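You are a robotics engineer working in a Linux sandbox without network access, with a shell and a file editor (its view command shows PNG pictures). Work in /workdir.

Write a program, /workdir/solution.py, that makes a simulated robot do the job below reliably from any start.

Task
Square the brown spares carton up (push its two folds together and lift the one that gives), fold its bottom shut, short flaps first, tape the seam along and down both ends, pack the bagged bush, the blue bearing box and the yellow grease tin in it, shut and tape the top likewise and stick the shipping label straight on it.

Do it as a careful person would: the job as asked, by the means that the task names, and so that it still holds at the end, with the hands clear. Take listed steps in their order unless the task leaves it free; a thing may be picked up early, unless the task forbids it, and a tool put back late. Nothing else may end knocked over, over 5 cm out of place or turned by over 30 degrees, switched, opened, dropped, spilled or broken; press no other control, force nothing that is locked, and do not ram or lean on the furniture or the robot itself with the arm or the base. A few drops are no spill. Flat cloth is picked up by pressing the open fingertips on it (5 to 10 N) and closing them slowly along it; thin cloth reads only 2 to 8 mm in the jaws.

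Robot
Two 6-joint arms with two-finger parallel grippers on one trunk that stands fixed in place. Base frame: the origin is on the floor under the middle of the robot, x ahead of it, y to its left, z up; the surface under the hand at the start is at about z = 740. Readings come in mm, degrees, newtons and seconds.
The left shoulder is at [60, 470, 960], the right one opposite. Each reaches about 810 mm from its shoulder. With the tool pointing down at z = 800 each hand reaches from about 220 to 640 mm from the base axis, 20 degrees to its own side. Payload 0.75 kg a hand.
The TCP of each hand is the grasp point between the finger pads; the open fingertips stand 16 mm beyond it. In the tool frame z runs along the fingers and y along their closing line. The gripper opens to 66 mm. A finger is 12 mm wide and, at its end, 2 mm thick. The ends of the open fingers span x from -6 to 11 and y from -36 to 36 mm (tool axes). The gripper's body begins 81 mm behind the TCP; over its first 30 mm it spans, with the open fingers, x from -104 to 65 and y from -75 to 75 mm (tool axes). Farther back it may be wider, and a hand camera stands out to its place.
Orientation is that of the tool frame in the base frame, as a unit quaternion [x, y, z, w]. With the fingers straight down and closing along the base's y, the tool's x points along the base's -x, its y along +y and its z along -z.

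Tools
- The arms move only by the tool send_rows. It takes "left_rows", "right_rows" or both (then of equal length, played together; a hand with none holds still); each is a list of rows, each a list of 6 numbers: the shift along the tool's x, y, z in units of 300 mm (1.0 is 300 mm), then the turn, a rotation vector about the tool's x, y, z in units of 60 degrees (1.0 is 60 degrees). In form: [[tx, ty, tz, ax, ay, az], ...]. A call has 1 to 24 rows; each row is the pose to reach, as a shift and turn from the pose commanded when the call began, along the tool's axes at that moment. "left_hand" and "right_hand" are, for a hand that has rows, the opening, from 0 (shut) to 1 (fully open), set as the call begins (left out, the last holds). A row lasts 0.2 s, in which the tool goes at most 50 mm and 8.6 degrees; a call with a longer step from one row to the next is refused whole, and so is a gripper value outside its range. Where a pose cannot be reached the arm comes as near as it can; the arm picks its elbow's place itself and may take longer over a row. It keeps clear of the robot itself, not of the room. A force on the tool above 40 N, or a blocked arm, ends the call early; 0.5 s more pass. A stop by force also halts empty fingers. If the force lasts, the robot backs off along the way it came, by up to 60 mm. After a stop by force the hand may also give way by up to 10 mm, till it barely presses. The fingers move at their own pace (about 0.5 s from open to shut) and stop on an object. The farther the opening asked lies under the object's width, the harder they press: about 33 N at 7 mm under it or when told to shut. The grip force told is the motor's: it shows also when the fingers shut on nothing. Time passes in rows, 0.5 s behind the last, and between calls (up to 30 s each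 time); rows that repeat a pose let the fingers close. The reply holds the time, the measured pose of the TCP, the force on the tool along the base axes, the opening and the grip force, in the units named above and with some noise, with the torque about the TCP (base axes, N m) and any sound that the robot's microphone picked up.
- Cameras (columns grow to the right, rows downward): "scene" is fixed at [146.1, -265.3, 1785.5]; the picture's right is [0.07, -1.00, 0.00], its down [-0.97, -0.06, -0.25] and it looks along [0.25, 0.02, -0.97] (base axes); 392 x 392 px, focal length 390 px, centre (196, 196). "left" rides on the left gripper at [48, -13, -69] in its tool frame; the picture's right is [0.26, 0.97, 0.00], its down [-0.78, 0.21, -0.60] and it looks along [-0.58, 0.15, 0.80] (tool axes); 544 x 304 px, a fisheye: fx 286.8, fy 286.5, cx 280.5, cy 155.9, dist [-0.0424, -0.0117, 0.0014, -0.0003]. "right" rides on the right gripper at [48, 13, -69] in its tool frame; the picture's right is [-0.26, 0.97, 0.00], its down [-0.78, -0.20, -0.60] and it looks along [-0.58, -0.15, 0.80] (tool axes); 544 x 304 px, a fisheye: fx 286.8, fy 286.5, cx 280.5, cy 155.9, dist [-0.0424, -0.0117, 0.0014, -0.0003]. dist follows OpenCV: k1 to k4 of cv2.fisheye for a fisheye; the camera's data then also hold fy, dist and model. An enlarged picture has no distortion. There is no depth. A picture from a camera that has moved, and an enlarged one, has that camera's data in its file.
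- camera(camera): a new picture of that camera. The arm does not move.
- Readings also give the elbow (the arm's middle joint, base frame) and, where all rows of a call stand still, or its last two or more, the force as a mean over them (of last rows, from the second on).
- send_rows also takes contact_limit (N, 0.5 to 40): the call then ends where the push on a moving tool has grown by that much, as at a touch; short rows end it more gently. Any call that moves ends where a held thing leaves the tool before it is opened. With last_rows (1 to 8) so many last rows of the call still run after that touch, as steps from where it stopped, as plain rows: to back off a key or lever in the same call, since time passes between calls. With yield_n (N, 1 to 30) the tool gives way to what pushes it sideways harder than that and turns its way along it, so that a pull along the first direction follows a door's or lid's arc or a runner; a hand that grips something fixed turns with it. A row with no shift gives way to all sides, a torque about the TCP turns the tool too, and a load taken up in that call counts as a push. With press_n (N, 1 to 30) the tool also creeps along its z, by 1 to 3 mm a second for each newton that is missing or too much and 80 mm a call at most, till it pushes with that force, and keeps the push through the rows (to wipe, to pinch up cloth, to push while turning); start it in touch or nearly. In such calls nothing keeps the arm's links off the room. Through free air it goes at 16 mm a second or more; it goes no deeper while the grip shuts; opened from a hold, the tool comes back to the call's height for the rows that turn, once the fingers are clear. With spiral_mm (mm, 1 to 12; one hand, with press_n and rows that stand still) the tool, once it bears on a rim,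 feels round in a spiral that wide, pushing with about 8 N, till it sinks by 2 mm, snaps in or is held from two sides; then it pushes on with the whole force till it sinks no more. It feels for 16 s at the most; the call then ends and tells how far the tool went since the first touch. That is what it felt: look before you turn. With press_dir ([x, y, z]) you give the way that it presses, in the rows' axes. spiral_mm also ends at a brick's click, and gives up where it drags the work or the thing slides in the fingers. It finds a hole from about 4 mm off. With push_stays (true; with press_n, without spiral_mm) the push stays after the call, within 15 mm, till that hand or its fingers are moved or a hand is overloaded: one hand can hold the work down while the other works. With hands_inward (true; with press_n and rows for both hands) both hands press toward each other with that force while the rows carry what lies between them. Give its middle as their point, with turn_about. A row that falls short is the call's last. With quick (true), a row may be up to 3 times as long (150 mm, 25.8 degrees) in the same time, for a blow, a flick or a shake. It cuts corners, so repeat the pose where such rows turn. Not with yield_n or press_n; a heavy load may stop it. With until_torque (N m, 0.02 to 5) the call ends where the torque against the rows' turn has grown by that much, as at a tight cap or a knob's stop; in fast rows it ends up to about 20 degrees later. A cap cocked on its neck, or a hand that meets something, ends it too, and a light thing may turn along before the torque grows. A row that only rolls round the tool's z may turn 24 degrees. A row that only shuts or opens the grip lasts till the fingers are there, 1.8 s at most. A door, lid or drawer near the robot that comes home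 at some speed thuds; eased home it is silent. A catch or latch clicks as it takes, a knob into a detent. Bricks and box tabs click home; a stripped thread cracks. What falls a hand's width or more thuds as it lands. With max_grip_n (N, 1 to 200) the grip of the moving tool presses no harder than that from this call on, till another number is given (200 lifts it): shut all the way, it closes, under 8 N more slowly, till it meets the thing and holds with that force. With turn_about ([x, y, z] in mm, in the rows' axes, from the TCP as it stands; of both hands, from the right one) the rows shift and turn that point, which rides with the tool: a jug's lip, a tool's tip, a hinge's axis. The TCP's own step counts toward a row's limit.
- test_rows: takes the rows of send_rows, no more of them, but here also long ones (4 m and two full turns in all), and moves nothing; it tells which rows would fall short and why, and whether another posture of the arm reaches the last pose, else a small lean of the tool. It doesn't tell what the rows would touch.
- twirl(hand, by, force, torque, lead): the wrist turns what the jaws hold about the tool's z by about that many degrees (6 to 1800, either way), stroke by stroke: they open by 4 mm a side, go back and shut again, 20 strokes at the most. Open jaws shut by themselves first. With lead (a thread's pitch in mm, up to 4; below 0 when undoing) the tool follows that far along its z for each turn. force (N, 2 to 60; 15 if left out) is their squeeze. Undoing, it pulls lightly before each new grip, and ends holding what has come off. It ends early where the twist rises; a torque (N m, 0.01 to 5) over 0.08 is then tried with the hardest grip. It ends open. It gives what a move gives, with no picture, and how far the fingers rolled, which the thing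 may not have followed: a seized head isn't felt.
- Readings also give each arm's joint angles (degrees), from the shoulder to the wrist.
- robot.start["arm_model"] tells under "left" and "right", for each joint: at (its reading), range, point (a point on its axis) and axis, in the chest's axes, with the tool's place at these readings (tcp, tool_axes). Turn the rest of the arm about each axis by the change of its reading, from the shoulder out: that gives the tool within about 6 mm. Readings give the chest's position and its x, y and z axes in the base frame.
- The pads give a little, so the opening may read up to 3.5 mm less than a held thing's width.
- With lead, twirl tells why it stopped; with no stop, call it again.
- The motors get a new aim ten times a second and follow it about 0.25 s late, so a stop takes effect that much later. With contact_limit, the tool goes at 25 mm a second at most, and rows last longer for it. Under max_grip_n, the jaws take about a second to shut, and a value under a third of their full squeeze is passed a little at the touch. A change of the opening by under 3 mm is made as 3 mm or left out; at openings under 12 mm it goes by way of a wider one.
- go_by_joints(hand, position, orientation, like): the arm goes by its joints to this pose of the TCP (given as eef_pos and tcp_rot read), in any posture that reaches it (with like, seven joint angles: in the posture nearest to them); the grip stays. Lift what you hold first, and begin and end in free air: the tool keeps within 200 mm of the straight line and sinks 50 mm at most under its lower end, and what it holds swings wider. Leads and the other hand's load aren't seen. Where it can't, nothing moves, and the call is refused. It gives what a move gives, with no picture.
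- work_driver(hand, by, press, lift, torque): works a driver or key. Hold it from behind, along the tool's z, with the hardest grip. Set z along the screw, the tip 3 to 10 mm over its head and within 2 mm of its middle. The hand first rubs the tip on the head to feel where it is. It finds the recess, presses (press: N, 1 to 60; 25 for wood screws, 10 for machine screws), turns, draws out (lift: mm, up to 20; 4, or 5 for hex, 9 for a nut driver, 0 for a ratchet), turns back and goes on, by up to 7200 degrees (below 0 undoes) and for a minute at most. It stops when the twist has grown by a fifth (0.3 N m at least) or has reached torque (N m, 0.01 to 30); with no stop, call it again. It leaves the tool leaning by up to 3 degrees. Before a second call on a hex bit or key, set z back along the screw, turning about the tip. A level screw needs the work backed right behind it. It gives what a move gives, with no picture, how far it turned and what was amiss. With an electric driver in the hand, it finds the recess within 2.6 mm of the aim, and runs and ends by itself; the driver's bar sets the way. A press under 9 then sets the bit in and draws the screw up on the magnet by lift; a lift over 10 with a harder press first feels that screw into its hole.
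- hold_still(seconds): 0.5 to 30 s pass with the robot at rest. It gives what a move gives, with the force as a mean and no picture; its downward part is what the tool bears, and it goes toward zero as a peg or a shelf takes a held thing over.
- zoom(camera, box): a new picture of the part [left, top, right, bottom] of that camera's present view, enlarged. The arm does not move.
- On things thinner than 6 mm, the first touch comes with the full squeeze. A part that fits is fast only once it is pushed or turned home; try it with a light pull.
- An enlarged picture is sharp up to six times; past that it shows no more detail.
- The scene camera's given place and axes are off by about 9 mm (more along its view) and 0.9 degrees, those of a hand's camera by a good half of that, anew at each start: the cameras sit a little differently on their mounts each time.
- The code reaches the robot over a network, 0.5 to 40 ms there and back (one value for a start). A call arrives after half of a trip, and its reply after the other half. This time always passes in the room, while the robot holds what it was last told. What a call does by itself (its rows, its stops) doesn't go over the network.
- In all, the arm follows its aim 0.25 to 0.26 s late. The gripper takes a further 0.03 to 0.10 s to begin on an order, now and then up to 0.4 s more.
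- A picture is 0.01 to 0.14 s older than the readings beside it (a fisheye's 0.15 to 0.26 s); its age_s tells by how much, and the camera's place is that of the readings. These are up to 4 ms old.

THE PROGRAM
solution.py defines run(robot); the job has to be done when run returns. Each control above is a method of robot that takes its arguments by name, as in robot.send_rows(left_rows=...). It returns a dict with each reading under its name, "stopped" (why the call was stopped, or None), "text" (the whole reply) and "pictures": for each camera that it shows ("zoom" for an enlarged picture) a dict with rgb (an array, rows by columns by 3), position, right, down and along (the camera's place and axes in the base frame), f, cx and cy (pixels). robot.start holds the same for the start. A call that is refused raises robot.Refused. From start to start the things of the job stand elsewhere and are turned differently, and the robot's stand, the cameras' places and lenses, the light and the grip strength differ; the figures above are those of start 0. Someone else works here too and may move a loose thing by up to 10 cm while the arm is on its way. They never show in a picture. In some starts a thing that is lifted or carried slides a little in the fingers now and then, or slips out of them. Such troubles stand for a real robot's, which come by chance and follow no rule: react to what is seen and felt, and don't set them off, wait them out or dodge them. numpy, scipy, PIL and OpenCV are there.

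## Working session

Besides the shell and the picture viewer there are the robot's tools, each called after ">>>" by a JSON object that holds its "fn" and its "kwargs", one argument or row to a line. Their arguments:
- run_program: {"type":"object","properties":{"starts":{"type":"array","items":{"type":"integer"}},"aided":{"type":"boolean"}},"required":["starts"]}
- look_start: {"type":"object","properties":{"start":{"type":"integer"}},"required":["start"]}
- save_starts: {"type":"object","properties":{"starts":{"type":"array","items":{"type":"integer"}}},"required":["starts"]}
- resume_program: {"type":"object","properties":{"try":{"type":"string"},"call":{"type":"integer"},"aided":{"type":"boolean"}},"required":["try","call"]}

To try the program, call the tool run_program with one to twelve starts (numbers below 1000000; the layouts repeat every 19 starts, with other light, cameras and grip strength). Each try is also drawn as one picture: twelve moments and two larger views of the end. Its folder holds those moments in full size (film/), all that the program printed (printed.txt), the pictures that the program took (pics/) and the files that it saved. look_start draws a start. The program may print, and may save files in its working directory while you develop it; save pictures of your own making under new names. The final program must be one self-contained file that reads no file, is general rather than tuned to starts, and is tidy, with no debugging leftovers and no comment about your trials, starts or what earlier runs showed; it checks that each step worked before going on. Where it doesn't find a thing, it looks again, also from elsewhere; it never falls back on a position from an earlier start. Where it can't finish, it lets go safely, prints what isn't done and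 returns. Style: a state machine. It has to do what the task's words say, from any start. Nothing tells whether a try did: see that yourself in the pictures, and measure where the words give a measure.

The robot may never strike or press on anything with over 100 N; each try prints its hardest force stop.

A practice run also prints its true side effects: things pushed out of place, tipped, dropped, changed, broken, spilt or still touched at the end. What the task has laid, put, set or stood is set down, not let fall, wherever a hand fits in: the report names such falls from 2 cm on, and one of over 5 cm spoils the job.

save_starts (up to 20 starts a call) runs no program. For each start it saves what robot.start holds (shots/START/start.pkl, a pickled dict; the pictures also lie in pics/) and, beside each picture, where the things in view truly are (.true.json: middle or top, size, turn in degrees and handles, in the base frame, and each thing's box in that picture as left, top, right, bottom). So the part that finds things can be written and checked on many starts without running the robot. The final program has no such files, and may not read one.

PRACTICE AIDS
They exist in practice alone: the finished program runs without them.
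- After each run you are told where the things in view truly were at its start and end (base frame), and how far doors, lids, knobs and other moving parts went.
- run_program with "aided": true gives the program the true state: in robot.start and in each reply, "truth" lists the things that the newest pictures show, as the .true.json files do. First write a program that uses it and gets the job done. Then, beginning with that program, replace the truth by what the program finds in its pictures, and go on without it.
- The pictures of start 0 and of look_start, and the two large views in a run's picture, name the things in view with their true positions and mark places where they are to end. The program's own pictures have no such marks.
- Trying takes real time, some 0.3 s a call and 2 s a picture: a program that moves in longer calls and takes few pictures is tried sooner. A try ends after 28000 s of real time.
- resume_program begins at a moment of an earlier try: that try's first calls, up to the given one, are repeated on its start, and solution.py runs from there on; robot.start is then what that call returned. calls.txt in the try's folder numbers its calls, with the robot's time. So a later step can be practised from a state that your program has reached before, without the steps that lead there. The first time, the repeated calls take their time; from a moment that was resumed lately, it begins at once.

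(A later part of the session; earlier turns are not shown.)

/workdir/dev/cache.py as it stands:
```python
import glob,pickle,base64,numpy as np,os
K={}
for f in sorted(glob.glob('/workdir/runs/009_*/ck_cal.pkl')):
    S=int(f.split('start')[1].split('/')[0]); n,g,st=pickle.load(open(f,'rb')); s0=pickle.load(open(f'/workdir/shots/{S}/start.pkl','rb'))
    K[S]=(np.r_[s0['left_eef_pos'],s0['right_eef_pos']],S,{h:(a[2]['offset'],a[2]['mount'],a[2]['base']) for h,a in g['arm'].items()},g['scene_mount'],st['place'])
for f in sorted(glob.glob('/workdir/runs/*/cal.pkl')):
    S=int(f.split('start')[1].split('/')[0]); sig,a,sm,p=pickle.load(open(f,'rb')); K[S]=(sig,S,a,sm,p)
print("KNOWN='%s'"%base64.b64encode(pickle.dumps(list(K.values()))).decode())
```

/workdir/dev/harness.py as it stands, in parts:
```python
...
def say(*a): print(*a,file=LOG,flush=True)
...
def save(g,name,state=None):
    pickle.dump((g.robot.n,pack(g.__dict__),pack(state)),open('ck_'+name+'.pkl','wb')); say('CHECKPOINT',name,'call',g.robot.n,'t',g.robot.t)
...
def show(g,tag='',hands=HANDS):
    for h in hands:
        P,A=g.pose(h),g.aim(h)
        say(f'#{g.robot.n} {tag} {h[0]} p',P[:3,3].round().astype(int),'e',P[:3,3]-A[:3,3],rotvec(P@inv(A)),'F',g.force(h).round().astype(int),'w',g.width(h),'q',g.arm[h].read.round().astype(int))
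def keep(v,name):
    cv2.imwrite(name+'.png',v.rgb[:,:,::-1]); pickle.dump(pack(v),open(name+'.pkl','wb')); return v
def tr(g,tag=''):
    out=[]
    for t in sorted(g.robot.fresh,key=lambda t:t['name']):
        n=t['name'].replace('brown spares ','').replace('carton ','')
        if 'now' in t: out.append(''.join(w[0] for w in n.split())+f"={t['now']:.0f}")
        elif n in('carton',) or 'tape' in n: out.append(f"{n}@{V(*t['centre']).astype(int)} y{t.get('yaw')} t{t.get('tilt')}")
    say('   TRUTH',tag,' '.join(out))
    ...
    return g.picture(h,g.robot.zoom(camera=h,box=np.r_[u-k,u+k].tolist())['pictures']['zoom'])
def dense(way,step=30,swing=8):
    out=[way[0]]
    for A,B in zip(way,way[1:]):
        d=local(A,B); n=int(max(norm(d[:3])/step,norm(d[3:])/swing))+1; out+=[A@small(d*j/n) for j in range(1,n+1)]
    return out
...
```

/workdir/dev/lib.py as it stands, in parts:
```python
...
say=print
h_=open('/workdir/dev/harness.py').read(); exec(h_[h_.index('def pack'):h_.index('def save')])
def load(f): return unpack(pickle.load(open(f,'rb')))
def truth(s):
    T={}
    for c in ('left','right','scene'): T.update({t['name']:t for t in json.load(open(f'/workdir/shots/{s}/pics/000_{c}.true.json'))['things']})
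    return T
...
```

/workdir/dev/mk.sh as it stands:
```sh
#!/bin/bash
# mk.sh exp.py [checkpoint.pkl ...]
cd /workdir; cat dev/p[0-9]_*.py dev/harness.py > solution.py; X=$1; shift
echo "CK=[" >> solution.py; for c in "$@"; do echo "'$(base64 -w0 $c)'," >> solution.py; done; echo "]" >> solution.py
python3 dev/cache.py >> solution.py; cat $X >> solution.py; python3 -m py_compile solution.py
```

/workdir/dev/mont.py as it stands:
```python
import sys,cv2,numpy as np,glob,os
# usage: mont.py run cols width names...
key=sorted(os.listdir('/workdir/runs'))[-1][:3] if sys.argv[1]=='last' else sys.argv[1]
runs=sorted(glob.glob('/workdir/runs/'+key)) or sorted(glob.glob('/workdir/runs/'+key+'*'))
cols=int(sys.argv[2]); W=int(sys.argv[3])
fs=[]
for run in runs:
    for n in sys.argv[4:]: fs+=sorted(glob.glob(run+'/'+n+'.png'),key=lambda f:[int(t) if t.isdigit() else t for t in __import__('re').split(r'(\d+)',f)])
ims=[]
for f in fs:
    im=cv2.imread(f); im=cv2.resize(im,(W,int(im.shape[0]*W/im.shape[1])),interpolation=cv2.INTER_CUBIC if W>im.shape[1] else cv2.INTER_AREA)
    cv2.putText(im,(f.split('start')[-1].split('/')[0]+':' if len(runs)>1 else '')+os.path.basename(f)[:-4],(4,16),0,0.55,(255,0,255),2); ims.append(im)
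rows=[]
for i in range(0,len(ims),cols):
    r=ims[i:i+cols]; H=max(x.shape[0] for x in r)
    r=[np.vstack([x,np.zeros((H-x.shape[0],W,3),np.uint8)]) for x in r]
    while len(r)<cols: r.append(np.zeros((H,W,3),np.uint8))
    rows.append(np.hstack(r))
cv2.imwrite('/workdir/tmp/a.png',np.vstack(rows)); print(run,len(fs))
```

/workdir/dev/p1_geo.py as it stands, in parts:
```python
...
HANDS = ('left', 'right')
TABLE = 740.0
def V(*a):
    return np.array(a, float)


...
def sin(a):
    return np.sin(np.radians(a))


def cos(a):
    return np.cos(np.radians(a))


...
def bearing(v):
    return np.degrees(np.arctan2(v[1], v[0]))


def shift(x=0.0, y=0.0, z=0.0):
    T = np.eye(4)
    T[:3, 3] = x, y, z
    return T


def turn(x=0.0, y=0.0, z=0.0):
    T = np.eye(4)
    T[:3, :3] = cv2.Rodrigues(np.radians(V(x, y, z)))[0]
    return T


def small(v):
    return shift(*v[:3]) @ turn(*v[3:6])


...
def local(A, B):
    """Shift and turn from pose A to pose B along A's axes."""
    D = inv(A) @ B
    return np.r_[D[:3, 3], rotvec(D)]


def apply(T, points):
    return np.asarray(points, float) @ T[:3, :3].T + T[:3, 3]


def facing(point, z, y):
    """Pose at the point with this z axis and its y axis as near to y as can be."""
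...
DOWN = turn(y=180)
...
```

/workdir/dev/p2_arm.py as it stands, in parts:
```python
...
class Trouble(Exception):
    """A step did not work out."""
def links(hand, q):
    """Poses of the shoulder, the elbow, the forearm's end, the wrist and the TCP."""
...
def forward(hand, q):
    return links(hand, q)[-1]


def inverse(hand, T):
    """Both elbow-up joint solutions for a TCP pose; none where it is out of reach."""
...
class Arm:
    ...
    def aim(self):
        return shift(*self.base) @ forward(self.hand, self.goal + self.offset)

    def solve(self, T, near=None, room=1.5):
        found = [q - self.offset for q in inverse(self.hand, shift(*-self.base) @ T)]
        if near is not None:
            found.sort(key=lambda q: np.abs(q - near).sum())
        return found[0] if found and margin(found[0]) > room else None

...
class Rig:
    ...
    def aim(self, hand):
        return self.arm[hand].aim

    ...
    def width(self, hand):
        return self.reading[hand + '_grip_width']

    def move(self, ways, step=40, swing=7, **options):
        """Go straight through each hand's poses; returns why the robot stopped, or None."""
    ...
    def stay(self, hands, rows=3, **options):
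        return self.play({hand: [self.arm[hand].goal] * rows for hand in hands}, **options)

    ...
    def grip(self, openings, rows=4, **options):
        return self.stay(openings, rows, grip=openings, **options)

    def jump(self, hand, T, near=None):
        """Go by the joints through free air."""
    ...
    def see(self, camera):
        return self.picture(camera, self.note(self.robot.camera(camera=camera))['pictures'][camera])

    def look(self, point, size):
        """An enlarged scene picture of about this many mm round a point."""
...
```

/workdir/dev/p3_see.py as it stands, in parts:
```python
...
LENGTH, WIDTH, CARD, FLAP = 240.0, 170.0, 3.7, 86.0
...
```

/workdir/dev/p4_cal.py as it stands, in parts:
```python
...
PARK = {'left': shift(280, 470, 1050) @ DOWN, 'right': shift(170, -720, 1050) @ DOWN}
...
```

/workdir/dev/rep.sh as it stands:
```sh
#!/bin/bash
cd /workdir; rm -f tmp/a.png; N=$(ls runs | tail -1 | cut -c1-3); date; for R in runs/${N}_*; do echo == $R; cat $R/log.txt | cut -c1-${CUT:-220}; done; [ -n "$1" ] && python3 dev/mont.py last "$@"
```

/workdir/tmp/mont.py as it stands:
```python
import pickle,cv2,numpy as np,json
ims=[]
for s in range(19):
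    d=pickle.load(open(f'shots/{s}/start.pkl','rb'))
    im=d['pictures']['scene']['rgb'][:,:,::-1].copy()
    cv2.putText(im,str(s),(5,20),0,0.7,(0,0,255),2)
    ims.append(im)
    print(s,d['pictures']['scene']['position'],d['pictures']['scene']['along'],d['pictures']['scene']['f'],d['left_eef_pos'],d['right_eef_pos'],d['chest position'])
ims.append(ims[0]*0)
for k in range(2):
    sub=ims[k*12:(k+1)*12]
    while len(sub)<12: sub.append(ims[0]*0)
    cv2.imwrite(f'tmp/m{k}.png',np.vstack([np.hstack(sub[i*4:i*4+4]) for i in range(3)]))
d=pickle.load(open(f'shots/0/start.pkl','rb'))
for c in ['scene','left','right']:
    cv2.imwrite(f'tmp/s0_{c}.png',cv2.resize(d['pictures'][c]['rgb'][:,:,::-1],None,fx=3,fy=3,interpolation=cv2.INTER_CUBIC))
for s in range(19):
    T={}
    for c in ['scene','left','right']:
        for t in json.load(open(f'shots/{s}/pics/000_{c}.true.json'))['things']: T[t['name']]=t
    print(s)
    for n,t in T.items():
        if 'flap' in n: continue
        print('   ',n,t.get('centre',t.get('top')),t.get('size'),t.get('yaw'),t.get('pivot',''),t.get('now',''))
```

```bash
cd /workdir; cat > dev/p5_plan.py <<'EOF'

# ---------------------------------------------------------------- keeping clear of things

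HULL = V([0, 55, -95, 22], [0, -55, -95, 22], [0, 20, -100, 25], [0, -20, -100, 25], [0, 0, -140, 36], [0, 0, -195, 38],
         [-78, 0, -132, 28], [-45, 0, -135, 25], [48, 0, -75, 18])  # the hand as balls: x, y, z, radius


def block(pose, *size):
    """An obstacle: a box about this pose."""
    return inv(pose), V(*size) / 2


FIXED = [block(shift(400, 0, TABLE - 500), 3000, 3000, 1000), block(shift(-72, 0, 800), 500, 1300, 64)]


def gaps(balls, blocks):
    """Distance from the nearest of the balls to each block."""
    out = []
    for frame, half in blocks:
        p = np.abs(apply(frame, balls[:, :3])) - half
        out.append((norm(np.maximum(p, 0), axis=1) + np.minimum(p.max(1), 0) - balls[:, 3]).min())
    return np.array(out)


def hull(arm, q, opening=66, tips=False):
    """Balls that fill the forearm and the hand at these joint readings."""
    _, elbow, fore, _, tool = links(arm.hand, q + arm.offset)
    fingers = [(2, side * (opening / 2 + radius * 0.6), z, radius) for side in (1, -1)
               for z, radius in ((8, 6), (-10, 9), (-32, 14), (-58, 19))[2 - 2 * tips:]]
    balls = np.vstack([HULL, fingers])
    balls[:, :3] = apply(tool, balls[:, :3])
    return np.vstack([balls, np.c_[np.linspace(elbow[:3, 3], fore[:3, 3], 6), np.full(6, 38)]]) + np.r_[arm.base, 0]


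def dense(way, step=35, swing=10):
    out = [way[0]]
    for A, B in zip(way, way[1:]):
        leg = local(A, B)
        count = int(max(norm(leg[:3]) / step, norm(leg[3:]) / swing)) + 1
        out += [A @ small(leg * j / count) for j in range(1, count + 1)]
    return out


def rate(arm, way, blocks, opening=66, start=None):
    """How awkward the way is in the arm's best posture for it, and the joints at its start."""
    way, best = dense(way), (np.inf, None)
    for first in [q - arm.offset for q in inverse(arm.hand, shift(*-arm.base) @ way[0])] if start is None else [start]:
        path = [first]
        for T in way:
            path.append(arm.solve(T, path[-1], 4))
            if path[-1] is None:
                break
        else:
            path = np.array(path[1:])
            room = gaps(np.vstack([hull(arm, q, opening) for q in path]), FIXED + blocks).min()
            jolt = np.abs(np.diff(path, axis=0)).max(initial=0)
            cost = (2 * jolt + 2 * max(0, 25 - np.abs(path[:, 4]).min()) + max(0, 20 - min(map(margin, path)))
                    + 2 * max(0, 32 - path[:, 2].min()) + 0.05 * np.abs(path[:, 3:]).mean(0).sum() + 4 * max(0, 20 - room))
            if room > 0 and jolt < 45 and cost < best[0]:
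                best = cost, path[0]
    return best


def choose(arm, make, options, blocks=(), opening=66):
    """The option whose way make(*option) is least awkward; its cost; the joints at the way's start."""
    (cost, q), option = min(((rate(arm, make(*option), list(blocks), opening), option) for option in options),
                            key=lambda entry: entry[0][0])
    if q is None:
        raise Trouble(f'the {arm.hand} arm finds no clear way to do it')
    say('CHOSE', arm.hand, V(*option), round(cost), q.round())  # DEV
    return option, cost, q


def travel(rig, hand, T, q, blocks):
    """Go through free air to the pose T with the joints q, by way of higher places where needed."""
    arm = rig.arm[hand]
    other = hull(rig.arm[HANDS[hand == 'left']], rig.arm[HANDS[hand == 'left']].read, tips=True)
    blocks = FIXED + list(blocks)

    def room(a, b):
        balls = np.vstack([hull(arm, a + (b - a) * t, rig.width(hand), True)
                           for t in np.linspace(0, 1, int(np.abs(b - a).max() / 8) + 3)[1:-1]])
        apart = norm(balls[:, None, :3] - other[:, :3], axis=2) - balls[:, None, 3] - other[:, 3]
        return min(gaps(balls, blocks).min(), apart.min())

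    def raised(p, by):
        return V(p[0], max(p[1] - by, -60), *p[2:])

    here, park = arm.goal, arm.solve(PARK[hand], V(0, 0, 90, 0, 90, 0))
    routes = [[q]] + [[raised(p, by), q] for by in (15, 30) for p in (here, q)]
    routes += [[raised(here, by), raised(q, by), q] for by in (15, 30, 45)] + [[park, q], [raised(here, 30), park, raised(q, 30), q]]
    best = None
    for route in routes:
        least = min(room(a, b) for a, b in zip([here] + route, route))
        if best is None or least > best[0] + 3:
            best = least, route
        if least > 20:
            break
    if best[0] < 0:
        raise Trouble(f'the {hand} arm finds no clear way there')
    for p in best[1]:
        rig.jump(hand, shift(*arm.base) @ forward(hand, p + arm.offset), p)
EOF
python3 - <<'EOF'
s=open('/workdir/dev/harness.py').read()
s=s[:s.index("def dense(way")]
open('/workdir/dev/harness.py','w').write(s)
EOF
cat > dev/p6_act.py <<'EOF'

# ---------------------------------------------------------------- handling the carton
# A stance is a pose on the table under the carton's middle: x across the seam, y along it to the left.

SIDE = {'left': 1, 'right': -1}
END = LENGTH / 2 + CARD  # from the middle to an end wall's outer face
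NO_PUSH = np.zeros(3)


def tips_at(point, along, closing):
    """The pose whose fingertips have their middle at the point."""
    return facing(point, along, closing) @ shift(-3, 0, -16)


def on_end(hand, spot, roll, lean, flip):
    """Both fingertips on an end wall at spot (x, z); the hand leans to the side that is roll from z towards x."""
    s = SIDE[hand]
    return tips_at(V(spot[0], s * (END + 5 * abs(sin(lean))), spot[1]),
                   -s * Y * cos(lean) - V(sin(roll), 0, cos(roll)) * sin(lean), flip * s * V(cos(roll), 0, -sin(roll)))


def carton_block(stance, height, depth=WIDTH + 2 * CARD):
    return block(stance @ shift(z=height / 2), depth, 2 * END, height)


def turn_carton(rig, start, end, extents, angle, blocks):
    """Squeeze the carton by its end walls, turn it about its length and set it down.

    start and end are level poses at its body's middle; extents are its least and greatest x and z from there."""
    corners = V(*[(x, 0, z) for x in extents[:2] for z in extents[2:]])
    shares = np.linspace(0, 1, int(abs(angle) / 15) + 1)
    swing = local(start, end)[5]
    frames = []
    for t in shares:
        T = turn(z=bearing(start[:2, 0]) + swing * t) @ turn(y=angle * t)
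        T[:2, 3] = start[:2, 3] * (1 - t) + end[:2, 3] * t
        T[2, 3] = TABLE + 20 + 10 * sin(180 * t) - apply(T, corners)[:, 2].min()
        frames.append(T)
    frames = [start] + frames + [end @ turn(y=angle)]
    shares = np.r_[0, shares, 1]
    ways, joints = {}, {}
    for hand in HANDS:
        def make(roll, first, last, flip):
            way = [T @ on_end(hand, (0, 0), roll, first + (last - first) * t, flip) for T, t in zip(frames, shares)]
            before, after = (shift(*frames[i][:3, 1] * SIDE[hand] * 25) @ way[i] for i in (0, -1))
            return [shift(z=70) @ before, before] + way + [after, shift(z=70) @ after]

        if abs(angle) > 135:
            options = [(roll, first, -last, flip) for roll in (0, -15, 15) for first in (20, 35) for last in (30, 45) for flip in (1, -1)]
        else:
            options = [(roll * np.sign(angle), lean, lean, flip) for roll in (-30, -45, -60) for lean in (25, 35, 45) for flip in (1, -1)]
        option, _, joints[hand] = choose(rig.arm[hand], make, options, blocks, 60)
        ways[hand] = make(*option)
    carton = block(start @ shift((extents[0] + extents[1]) / 2, 0, (extents[2] + extents[3]) / 2),
                   extents[1] - extents[0], 2 * END, extents[3] - extents[2])
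    for hand in HANDS:
        travel(rig, hand, ways[hand][0], joints[hand], blocks + [carton])

    def squeeze(T, force):
        return {hand: -SIDE[hand] * force * T[:3, 1] for hand in HANDS}

    rig.move({hand: ways[hand][1] for hand in HANDS}, grip=dict.fromkeys(HANDS, 60))
    rig.move({hand: ways[hand][2] for hand in HANDS}, step=8)
    rig.stay(HANDS, 4, push=squeeze(start, 9))
    show(rig, 'squeeze')  # DEV
    rig.move({hand: ways[hand][3:-3] for hand in HANDS}, step=20, swing=5.5, push=squeeze(end, 9))
    show(rig, 'turned')  # DEV
    rig.move({hand: shift(z=-2) @ ways[hand][-3] for hand in HANDS}, step=6)
    rig.stay(HANDS, 2, push=squeeze(end, 0))
    rig.move({hand: ways[hand][-2:] for hand in HANDS}, step=20)


def short_flap(hand, hinge, fold, radius):
    """A point on a short flap's outer face, and the way into that face."""
    s = SIDE[hand]
    normal = V(0, s * cos(fold), sin(fold))
    return V(0, s * (LENGTH / 2 - radius * sin(fold)), hinge + radius * cos(fold)) + CARD * normal, -normal


def fold_short_flaps(rig, stance, hinge, blocks):
    """Lay both short flaps over at once, so that their pushes cancel."""
    folds, ways = (-15, 10, 30, 50, 70, 90), {}
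    for hand in HANDS:
        def make(lean, flip):
            s, way = SIDE[hand], []
            for fold in folds:
                point = short_flap(hand, hinge, fold, 70 - fold / 20)[0] + Y * s * 5 * cos(fold) + Z * 5 * sin(lean) * sin(fold)
                way.append(stance @ tips_at(point, V(0, -s * sin(lean), -cos(lean)), flip * s * X))
            return [shift(z=50) @ way[0]] + way + way[-2:1:-1] + [shift(*stance[:3, 1] * s * 30 + Z * 70) @ way[2]]

        option, _, q = choose(rig.arm[hand], make, [(lean, 1) for lean in (30, 40)] + [(lean, -1) for lean in (15, 25, 35)], blocks, 30)
        ways[hand] = make(*option)
        travel(rig, hand, ways[hand][0], q, blocks + [carton_block(stance, hinge + 90)])

    def push(fold, force):
        return {hand: force * stance[:3, :3] @ short_flap(hand, hinge, fold, 0)[1] for hand in HANDS}

    rig.move({hand: ways[hand][1] for hand in HANDS}, grip=dict.fromkeys(HANDS, 30))
    rig.move({hand: ways[hand][2] for hand in HANDS}, step=12, push=push(10, 3))
    rig.move({hand: ways[hand][3:7] for hand in HANDS}, step=13, push=push(90, 4.5))
    show(rig, 'shorts')  # DEV
    rig.move({hand: ways[hand][7:] for hand in HANDS}, step=30, push=push(0, 0))


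def crease_short_flap(rig, stance, hinge, side, blocks):
    """Pinch a short flap against its wall with the right hand, so that it springs back only to level."""
    s = SIDE[side]

    def pose(inner, opening, flip):
        return stance @ tips_at(V(0, inner[1] + s * (opening / 2 + 1), inner[2]), -Z, flip * Y)

    def make(flip):
        points = [short_flap(side, hinge, fold, 54)[0] for fold in (35, 50, 70, 90)]
        way = [pose(point + Z * (35 if i == 0 else 0), 66, flip) for i, point in enumerate(points)]
        way += [pose(V(0, s * (END + gap - opening - 1), hinge - depth), opening, flip)
                for opening, gap, depth in ((66, 4, 15), (48, 3, 26), (30, 1, 28), (11, 0, 28))]
        return way + [way[-2], shift(z=140) @ way[-2]]

    option, _, q = choose(rig.arm['right'], make, [(1,), (-1,)], blocks)
    way = make(*option)
    travel(rig, 'right', way[0], q, blocks + [carton_block(stance, hinge + 40)] + upright_flaps(stance, hinge + 4))
    rig.grip({'right': 66}, 2)
    rig.move({'right': way[1:5]}, step=10, push={'right': -5 * Z})
    show(rig, 'down', ['right'])  # DEV
    for T, opening, force in zip(way[5:8], (48, 30, 0), (5, 2, 0)):
        rig.move({'right': T}, step=6, grip={'right': opening}, push={'right': -force * Z})
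        show(rig, 'pinch', ['right'])  # DEV
    rig.move({'right': way[8:]}, step=20, grip={'right': 40})


def upright_flaps(stance, hinge):
    return [block(stance @ shift(side * (WIDTH + CARD) / 2, 0, hinge + FLAP / 2), CARD, LENGTH - 6, FLAP) for side in (1, -1)]


def long_flap(side, hinge, fold, radius):
    """A point on a long flap's outer face, and the way into that face."""
    normal = V(side * cos(fold), 0, sin(fold))
    return V(side * (WIDTH / 2 - radius * sin(fold)), 0, hinge + radius * cos(fold)) + CARD * normal, -normal


def fold_long_flaps(rig, stance, hinge, blocks):
    """Lay both long flaps over at once; the left hand ends holding both down."""
    sides, ways = {'left': -1, 'right': 1}, {}
    for hand in HANDS:
        def make(lean, flip):
            s, way = SIDE[hand], []
            for fold in (-15, 10, 30, 50, 70, 90):
                point = long_flap(sides[hand], hinge, fold, 71 - fold / 20)[0] + V(sides[hand] * 6 * cos(fold), 0, 3 * sin(fold))
                way.append(stance @ tips_at(point, V(0, -s * sin(lean), -cos(lean)), flip * s * X))
            return [shift(*stance[:3, 1] * s * 30 + Z * 60) @ way[0]] + way

        option, _, q = choose(rig.arm[hand], make, [(50, 1), (56, 1)], blocks, 0)
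        ways[hand] = make(*option)
        travel(rig, hand, ways[hand][0], q, blocks + [carton_block(stance, hinge + FLAP)])

    def push(fold, force):
        return {hand: force * stance[:3, :3] @ long_flap(sides[hand], hinge, fold, 0)[1] for hand in HANDS}

    rig.move({hand: ways[hand][1] for hand in HANDS}, grip=dict.fromkeys(HANDS, 0))
    rig.move({hand: ways[hand][2] for hand in HANDS}, step=12, push=push(10, 5))
    rig.move({hand: ways[hand][3:5] for hand in HANDS}, step=12, push=push(50, 7))
    rig.move({hand: ways[hand][5:] for hand in HANDS}, step=12, push=push(90, 8))
    show(rig, 'longs')  # DEV

    def hold(x, y, above):
        return stance @ tips_at(V(x, y, hinge + CARD + above), V(0, -sin(35), -cos(35)), X)

    rig.move({'left': ways['left'][5:2:-1] + [hold(-50, 40, 95), hold(-14, 80, 80)]}, step=25, push={'left': NO_PUSH})
    rig.move({'left': [hold(-14, 80, 80)] * 2 + [hold(-14, 80, 30), hold(0, 80, 3)]}, step=12, grip={'left': 66})
    rig.stay(['left'], 3, push={'left': -10 * Z})
    rig.move({'right': shift(*-80 * stance[:3, 1] + 100 * Z) @ rig.aim('right')}, push={'right': NO_PUSH})
    show(rig, 'hold')  # DEV
EOF
cat > dev/e13.py <<'EOF'
def pic(g,name,p=(340,-170,900),size=520):
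    keep(g.look(V(*p),size),name); tr(g,name)
def stance(g,guess):
    t={t['name'][20:]:V(*t['centre']) for t in g.robot.fresh}
    if not all(k in t for k in ('left wall','right wall')): say('no truth'); return guess
    m=(t['left wall']+t['right wall'])/2; return shift(m[0],m[1],740)@turn(z=bearing(t['left wall']-t['right wall'])-90)
def gunat(p,lean):
    T=np.eye(4); T[:3,:3]=np.column_stack([-Z,-Y,-X]); return shift(*p)@turn(x=-lean)@T@shift(-104,60)
H=shift(-84,-27,-6)@turn(y=-36)@DOWN
def takegun(g,B):
    g.jump('right',PARK['right']); g.look(V(449,-566,780),380); t=g.robot.truth.get('red tape gun',dict(centre=(399,-566,769),yaw=10)); G=shift(*t['centre'])@turn(z=t['yaw'])@shift(38,10)
    g.jump('right',G@H@shift(z=-120)); g.move({'right':G@H@shift(z=-40)},grip={'right':50}); g.move({'right':G@H},step=10)
    g.grip({'right':0},6)
    g.move({'right':shift(z=40)@G@H},step=8,push={'right':5*Z}); g.move({'right':shift(z=200)@G@H},step=25);show(g,'lift',['right'])
    return G
B=[block(shift(526,80,777),120,118,75),block(shift(399,-566,769)@turn(z=10),307,125,58),block(shift(261,49,755),50,50,30),block(shift(369,117,760),42,42,40)]
def main(g,st):
    S=shift(340,-175,740)@turn(z=24)
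    g.move({'right':shift(0,-20,60)@g.aim('right')},push={'right':V(0,0,0)})
    turn_carton(g,shift(370,-247,828.7)@turn(z=1),S@shift(z=136.8),(-136.8,136.8,-88.7,88.7),90,B); pic(g,'a'); S=stance(g,S); save(g,'stood',dict(S=S))
    fold_short_flaps(g,S,183.6,B); pic(g,'b'); S=stance(g,S); g.jump('left',PARK['left']); save(g,'half',dict(S=S))
    crease_short_flap(g,S,183.6,'left',B); pic(g,'c'); S=stance(g,S)
    crease_short_flap(g,S,183.6,'right',B); pic(g,'d'); S=stance(g,S); save(g,'shorts',dict(S=S))
    fold_long_flaps(g,S,187.6,B); pic(g,'e')
    G=takegun(g,B); pic(g,'f'); S=stance(g,S)
    g.move({'right':S@gunat((0,-190,215),0)@H},step=25,swing=5); pic(g,'g'); keep(g.see('left'),'h'); save(g,'gun',dict(S=S,G=G))
EOF
dev/mk.sh dev/e13.py runs/019_start13/ck_sq.pkl && time python3 dev/dry.py 13
```

```text
resumed 0.0
CHOSE left [-30.  25.  25.   1.] 39 [ 56.  35.  94. -50. -27.   7.]
CHOSE right [-60.  45.  45.  -1.] 51 [-25.   6. 152.  95.  64. -44.]
no truth
CHECKPOINT stood call 46 t 20.3
CHOSE left [40.  1.] 20 [68. 12. 84. -2. 41.  2.]
CHOSE right [35. -1.] 18 [ 7.  7. 90. 32. 93. 72.]
no truth
CHECKPOINT half call 55 t 36.1
CHOSE right [1.] 20 [61. 23. 66. -1. 90. 37.]
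no truth
CHOSE right [1.] 17 [28.  4. 92. -1. 83.  5.]
no truth
CHECKPOINT shorts call 71 t 58.300000000000004
CHOSE left [50.  1.] 12 [ 80.  36.  48. -14.  45.  18.]
CHOSE right [50.  1.] 31 [ 20.  27.  64.  49.  92. -93.]
no truth
CHECKPOINT gun call 96 t 99.10000000000002
t 99 calls 62
real	0m2.491s
user	0m2.316s
sys	0m0.191s
```

>>> {"fn": "resume_program", "kwargs": {
  "try": "019_start13",
  "call": 34,
  "aided": true
}}

```text
start 13: the program ran to its end; ended at 91 s after 29 calls; force stops 0; side effects: none; picture: runs/032_start13/film.png
truly, at the start (base frame, mm): brown spares carton middle [370.0, -145.0, 742.0], turned -90.0 degrees; bagged bush middle [369.0, 117.0, 760.0], turned 138.0 degrees; brown spares carton inside top [325.0, -145.0, 828.0], turned -90.0 degrees; blue bearing box middle [284.0, 238.0, 751.0], turned -159.0 degrees; yellow grease tin middle [261.0, 49.0, 755.0], turned -103.0 degrees; shipping label middle [500.0, 80.0, 815.0], turned -90.0 degrees; label feeder middle [526.0, 80.0, 777.0], turned -90.0 degrees; brown spares carton left bottom flap middle [280.0, -110.0, 749.0], turned to 0.0 degrees (shut 90.0, open 0.0); brown spares carton left wall middle [370.0, -110.0, 749.0], turned to 2.0 degrees (shut 90.0, open 0.0); brown spares carton front bottom flap middle [276.0, -145.0, 742.0], turned to 0.0 degrees (shut 90.0, open 0.0); brown spares carton left top flap middle [460.0, -110.0, 749.0], turned to 0.0 degrees (shut 90.0, open 0.0); brown spares carton back bottom flap middle [276.0, -315.0, 752.0], turned to 0.0 degrees (shut 90.0, open 0.0); brown spares carton back wall middle [370.0, -315.0, 752.0], turned to 178.0 degrees (shut 90.0, open 0.0); brown spares carton front top flap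 middle [464.0, -145.0, 742.0], turned to 0.0 degrees (shut 90.0, open 0.0); brown spares carton back top flap middle [464.0, -315.0, 752.0], turned to 0.0 degrees (shut 90.0, open 0.0)
truly, at the end (base frame, mm): brown spares carton middle [333.0, -87.0, 742.0], turned -71.0 degrees; bagged bush middle [369.0, 117.0, 760.0], turned 138.0 degrees; blue bearing box middle [284.0, 238.0, 751.0], turned -159.0 degrees; yellow grease tin middle [261.0, 49.0, 755.0], turned -103.0 degrees; shipping label middle [500.0, 80.0, 815.0], turned -90.0 degrees; brown spares carton back wall middle [360.0, -166.0, 894.0], turned to 119.4 degrees (shut 90.0, open 0.0); brown spares carton back bottom flap middle [271.0, -196.0, 894.0], turned to 0.0 degrees (shut 90.0, open 0.0); brown spares carton back top flap middle [449.0, -136.0, 894.0], turned to 0.0 degrees (shut 90.0, open 0.0); brown spares carton left wall middle [308.0, -11.0, 819.0], turned to 60.6 degrees (shut 90.0, open 0.0); brown spares carton left bottom flap middle [223.0, -41.0, 818.0], turned to 1.6 degrees (shut 90.0, open 0.0); brown spares carton left top flap middle [393.0, 18.0, 819.0], turned to 0.0 degrees (shut 90.0, open 0.0); brown spares carton right wall middle [385.0, -242.0, 817.0], turned to 60.6 degrees (shut 90.0, open 0.0); brown spares carton right bottom flap middle [300.0, -270.0, 817.0], turned to 0.2 degrees (shut 90.0, open 0.0); brown spares carton right top flap middle [470.0, -212.0, 817.0], turned to 1.2 degrees (shut 90.0, open 0.0); brown spares carton front bottom flap middle [244.0, -117.0, 742.0], turned to 0.2 degrees (shut 90.0, open 0.0); cross divider middle [435.0, 618.0, 768.0], turned 0.0 degrees
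truly, parts that move: brown spares carton left bottom flap turns from 90 (shut) to 0 (open) degrees: 0 at the start, 0 to 4.3 on the way, 1.6 at the end; brown spares carton left wall turns from 90 (shut) to 0 (open) degrees: 2 at the start, 2 to 87.5 on the way, 60.6 at the end; brown spares carton front bottom flap turns from 90 (shut) to 0 (open) degrees: 0 at the start, -0.1 to 1.6 on the way, 0.2 at the end; brown spares carton left top flap turns from 90 (shut) to 0 (open) degrees: 0 at the start, 0 to 0 on the way, 0 at the end; brown spares carton back bottom flap turns from 90 (shut) to 0 (open) degrees: 0 at the start, 0 to 0 on the way, 0 at the end; brown spares carton back wall turns from 90 (shut) to 0 (open) degrees: 178 at the start, 92.6 to 178 on the way, 119.4 at the end; brown spares carton front top flap turns from 90 (shut) to 0 (open) degrees: 0 at the start, 0 to 0.4 on the way, 0.4 at the end; brown spares carton back top flap turns from 90 (shut) to 0 (open) degrees: 0 at the start, 0 to 0 on the way, 0 at the end
EXC
```

```bash
cd /workdir; CUT=170 dev/rep.sh 4 400 '?'
```

```text
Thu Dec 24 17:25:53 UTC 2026
== runs/032_start13
resumed 0.5
CHOSE left [-30.  25.  25.   1.] 39 [ 56.  35.  94. -50. -27.   7.]
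CHOSE right [-60.  45.  45.  -1.] 51 [-25.   6. 152.  95.  64. -44.]
#41 squeeze l p [ 366 -109  842] e [ 3.2 -1.1  5. ] [-0.2 -0.4  0.2] F [-2 10  0] w 59.9 q [ 58  47  87 -40 -30  -3]
#41 squeeze r p [ 363 -389  830] e [-1.5 -1.4 -3.8] [ 0.4  1.1 -0.7] F [ 2 -9 -3] w 59.9 q [-19  27 152 110  68 -65]
#42 turned l p [302 -43 909] e [10.7  1.3  7.7] [-0.5 -0.6  1. ] F [1 2 1] w 60.2 q [ 55  31 110 -46 -50  88]
#42 turned r p [ 395 -290  903] e [-6.4 12.1 -1.7] [0.6 0.4 1.1] F [-2 -1  0] w 59.9 q [10 33 89 36 97 80]
   TRUTH a carton@[ 331 -144  742] y-76.0 t0 bbf=0 btf=0 bw=106 fbf=1 ftf=0 lbf=1 ltf=0 lw=74 rbf=0 rtf=1 rw=74
CHECKPOINT stood call 46 t 65.2
CHOSE left [40.  1.] 21 [ 61.  12.  85.  13.  43. -22.]
CHOSE right [15. -1.] 19 [18. -3. 96. 14. 86. 93.]
#52 shorts l p [ 322 -101  940] e [ 0.8  5.  -5. ] [ 1.1  0.1 -0.2] F [0 1 1] w 30.0 q [ 63  34  72  13  35 -21]
#52 shorts r p [ 350 -228  939] e [-2.6 -1.5 -4.7] [-0.7  0.8 -0.1] F [0 0 1] w 30.0 q [ 32   5 108  15  62 102]
   TRUTH b carton@[ 331 -144  742] y-76.0 t0 bbf=0 btf=0 bw=106 fbf=1 lbf=1 ltf=0 lw=74 rbf=0 rtf=1 rw=74
CHECKPOINT half call 55 t 78.3
CHOSE right [1.] 23 [60. 28. 57. -1. 94. 46.]
#58 down r p [318 -78 925] e [ 1.3 -3.6  0. ] [-0.4  0.   0.1] F [0 0 7] w 66.1 q [57 25 81 -1 74 43]
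#59 pinch r p [325 -78 911] e [ 10.5 -10.9  -2.3] [-1.  -0.2 -0.4] F [ 0 -7  8] w 49.0 q [56 27 80 -2 72 43]
#60 pinch r p [320 -66 912] e [ 7.  -5.6  0.2] [-0.2 -0.3 -0.5] F [-2 -4  2] w 30.2 q [58 28 79 -1 72 44]
#61 pinch r p [313 -54 913] e [ 2.5 -1.8  0.9] [-0.2  0.   0. ] F [-2 -4  2] w 0.0 q [59 29 76 -1 74 45]
   TRUTH c carton@[333 -87 742] y-71.0 t0 bbf=0 btf=0 bw=119 fbf=0 lbf=2 ltf=0 lw=61 rbf=0 rtf=1 rw=61
Traceback (most recent call last):
  File "solution.py", line 958, in run
    try: main(*begin(robot))
         ~~~~^^^^^^^^^^^^^^^
  File "solution.py", line 993, in main
    crease_short_flap(g,S,183.6,'left',B); pic(g,'c'); S=stance(g,S)
                                                         ~~~~~~^^^^^
  File "solution.py", line 975, in stance
    t={t['name'][20:]:V(*t['centre']) for t in g.robot.fresh}
                         ~^^^^^^^^^^
KeyError: 'centre'

/workdir/runs/032_start13 3
```

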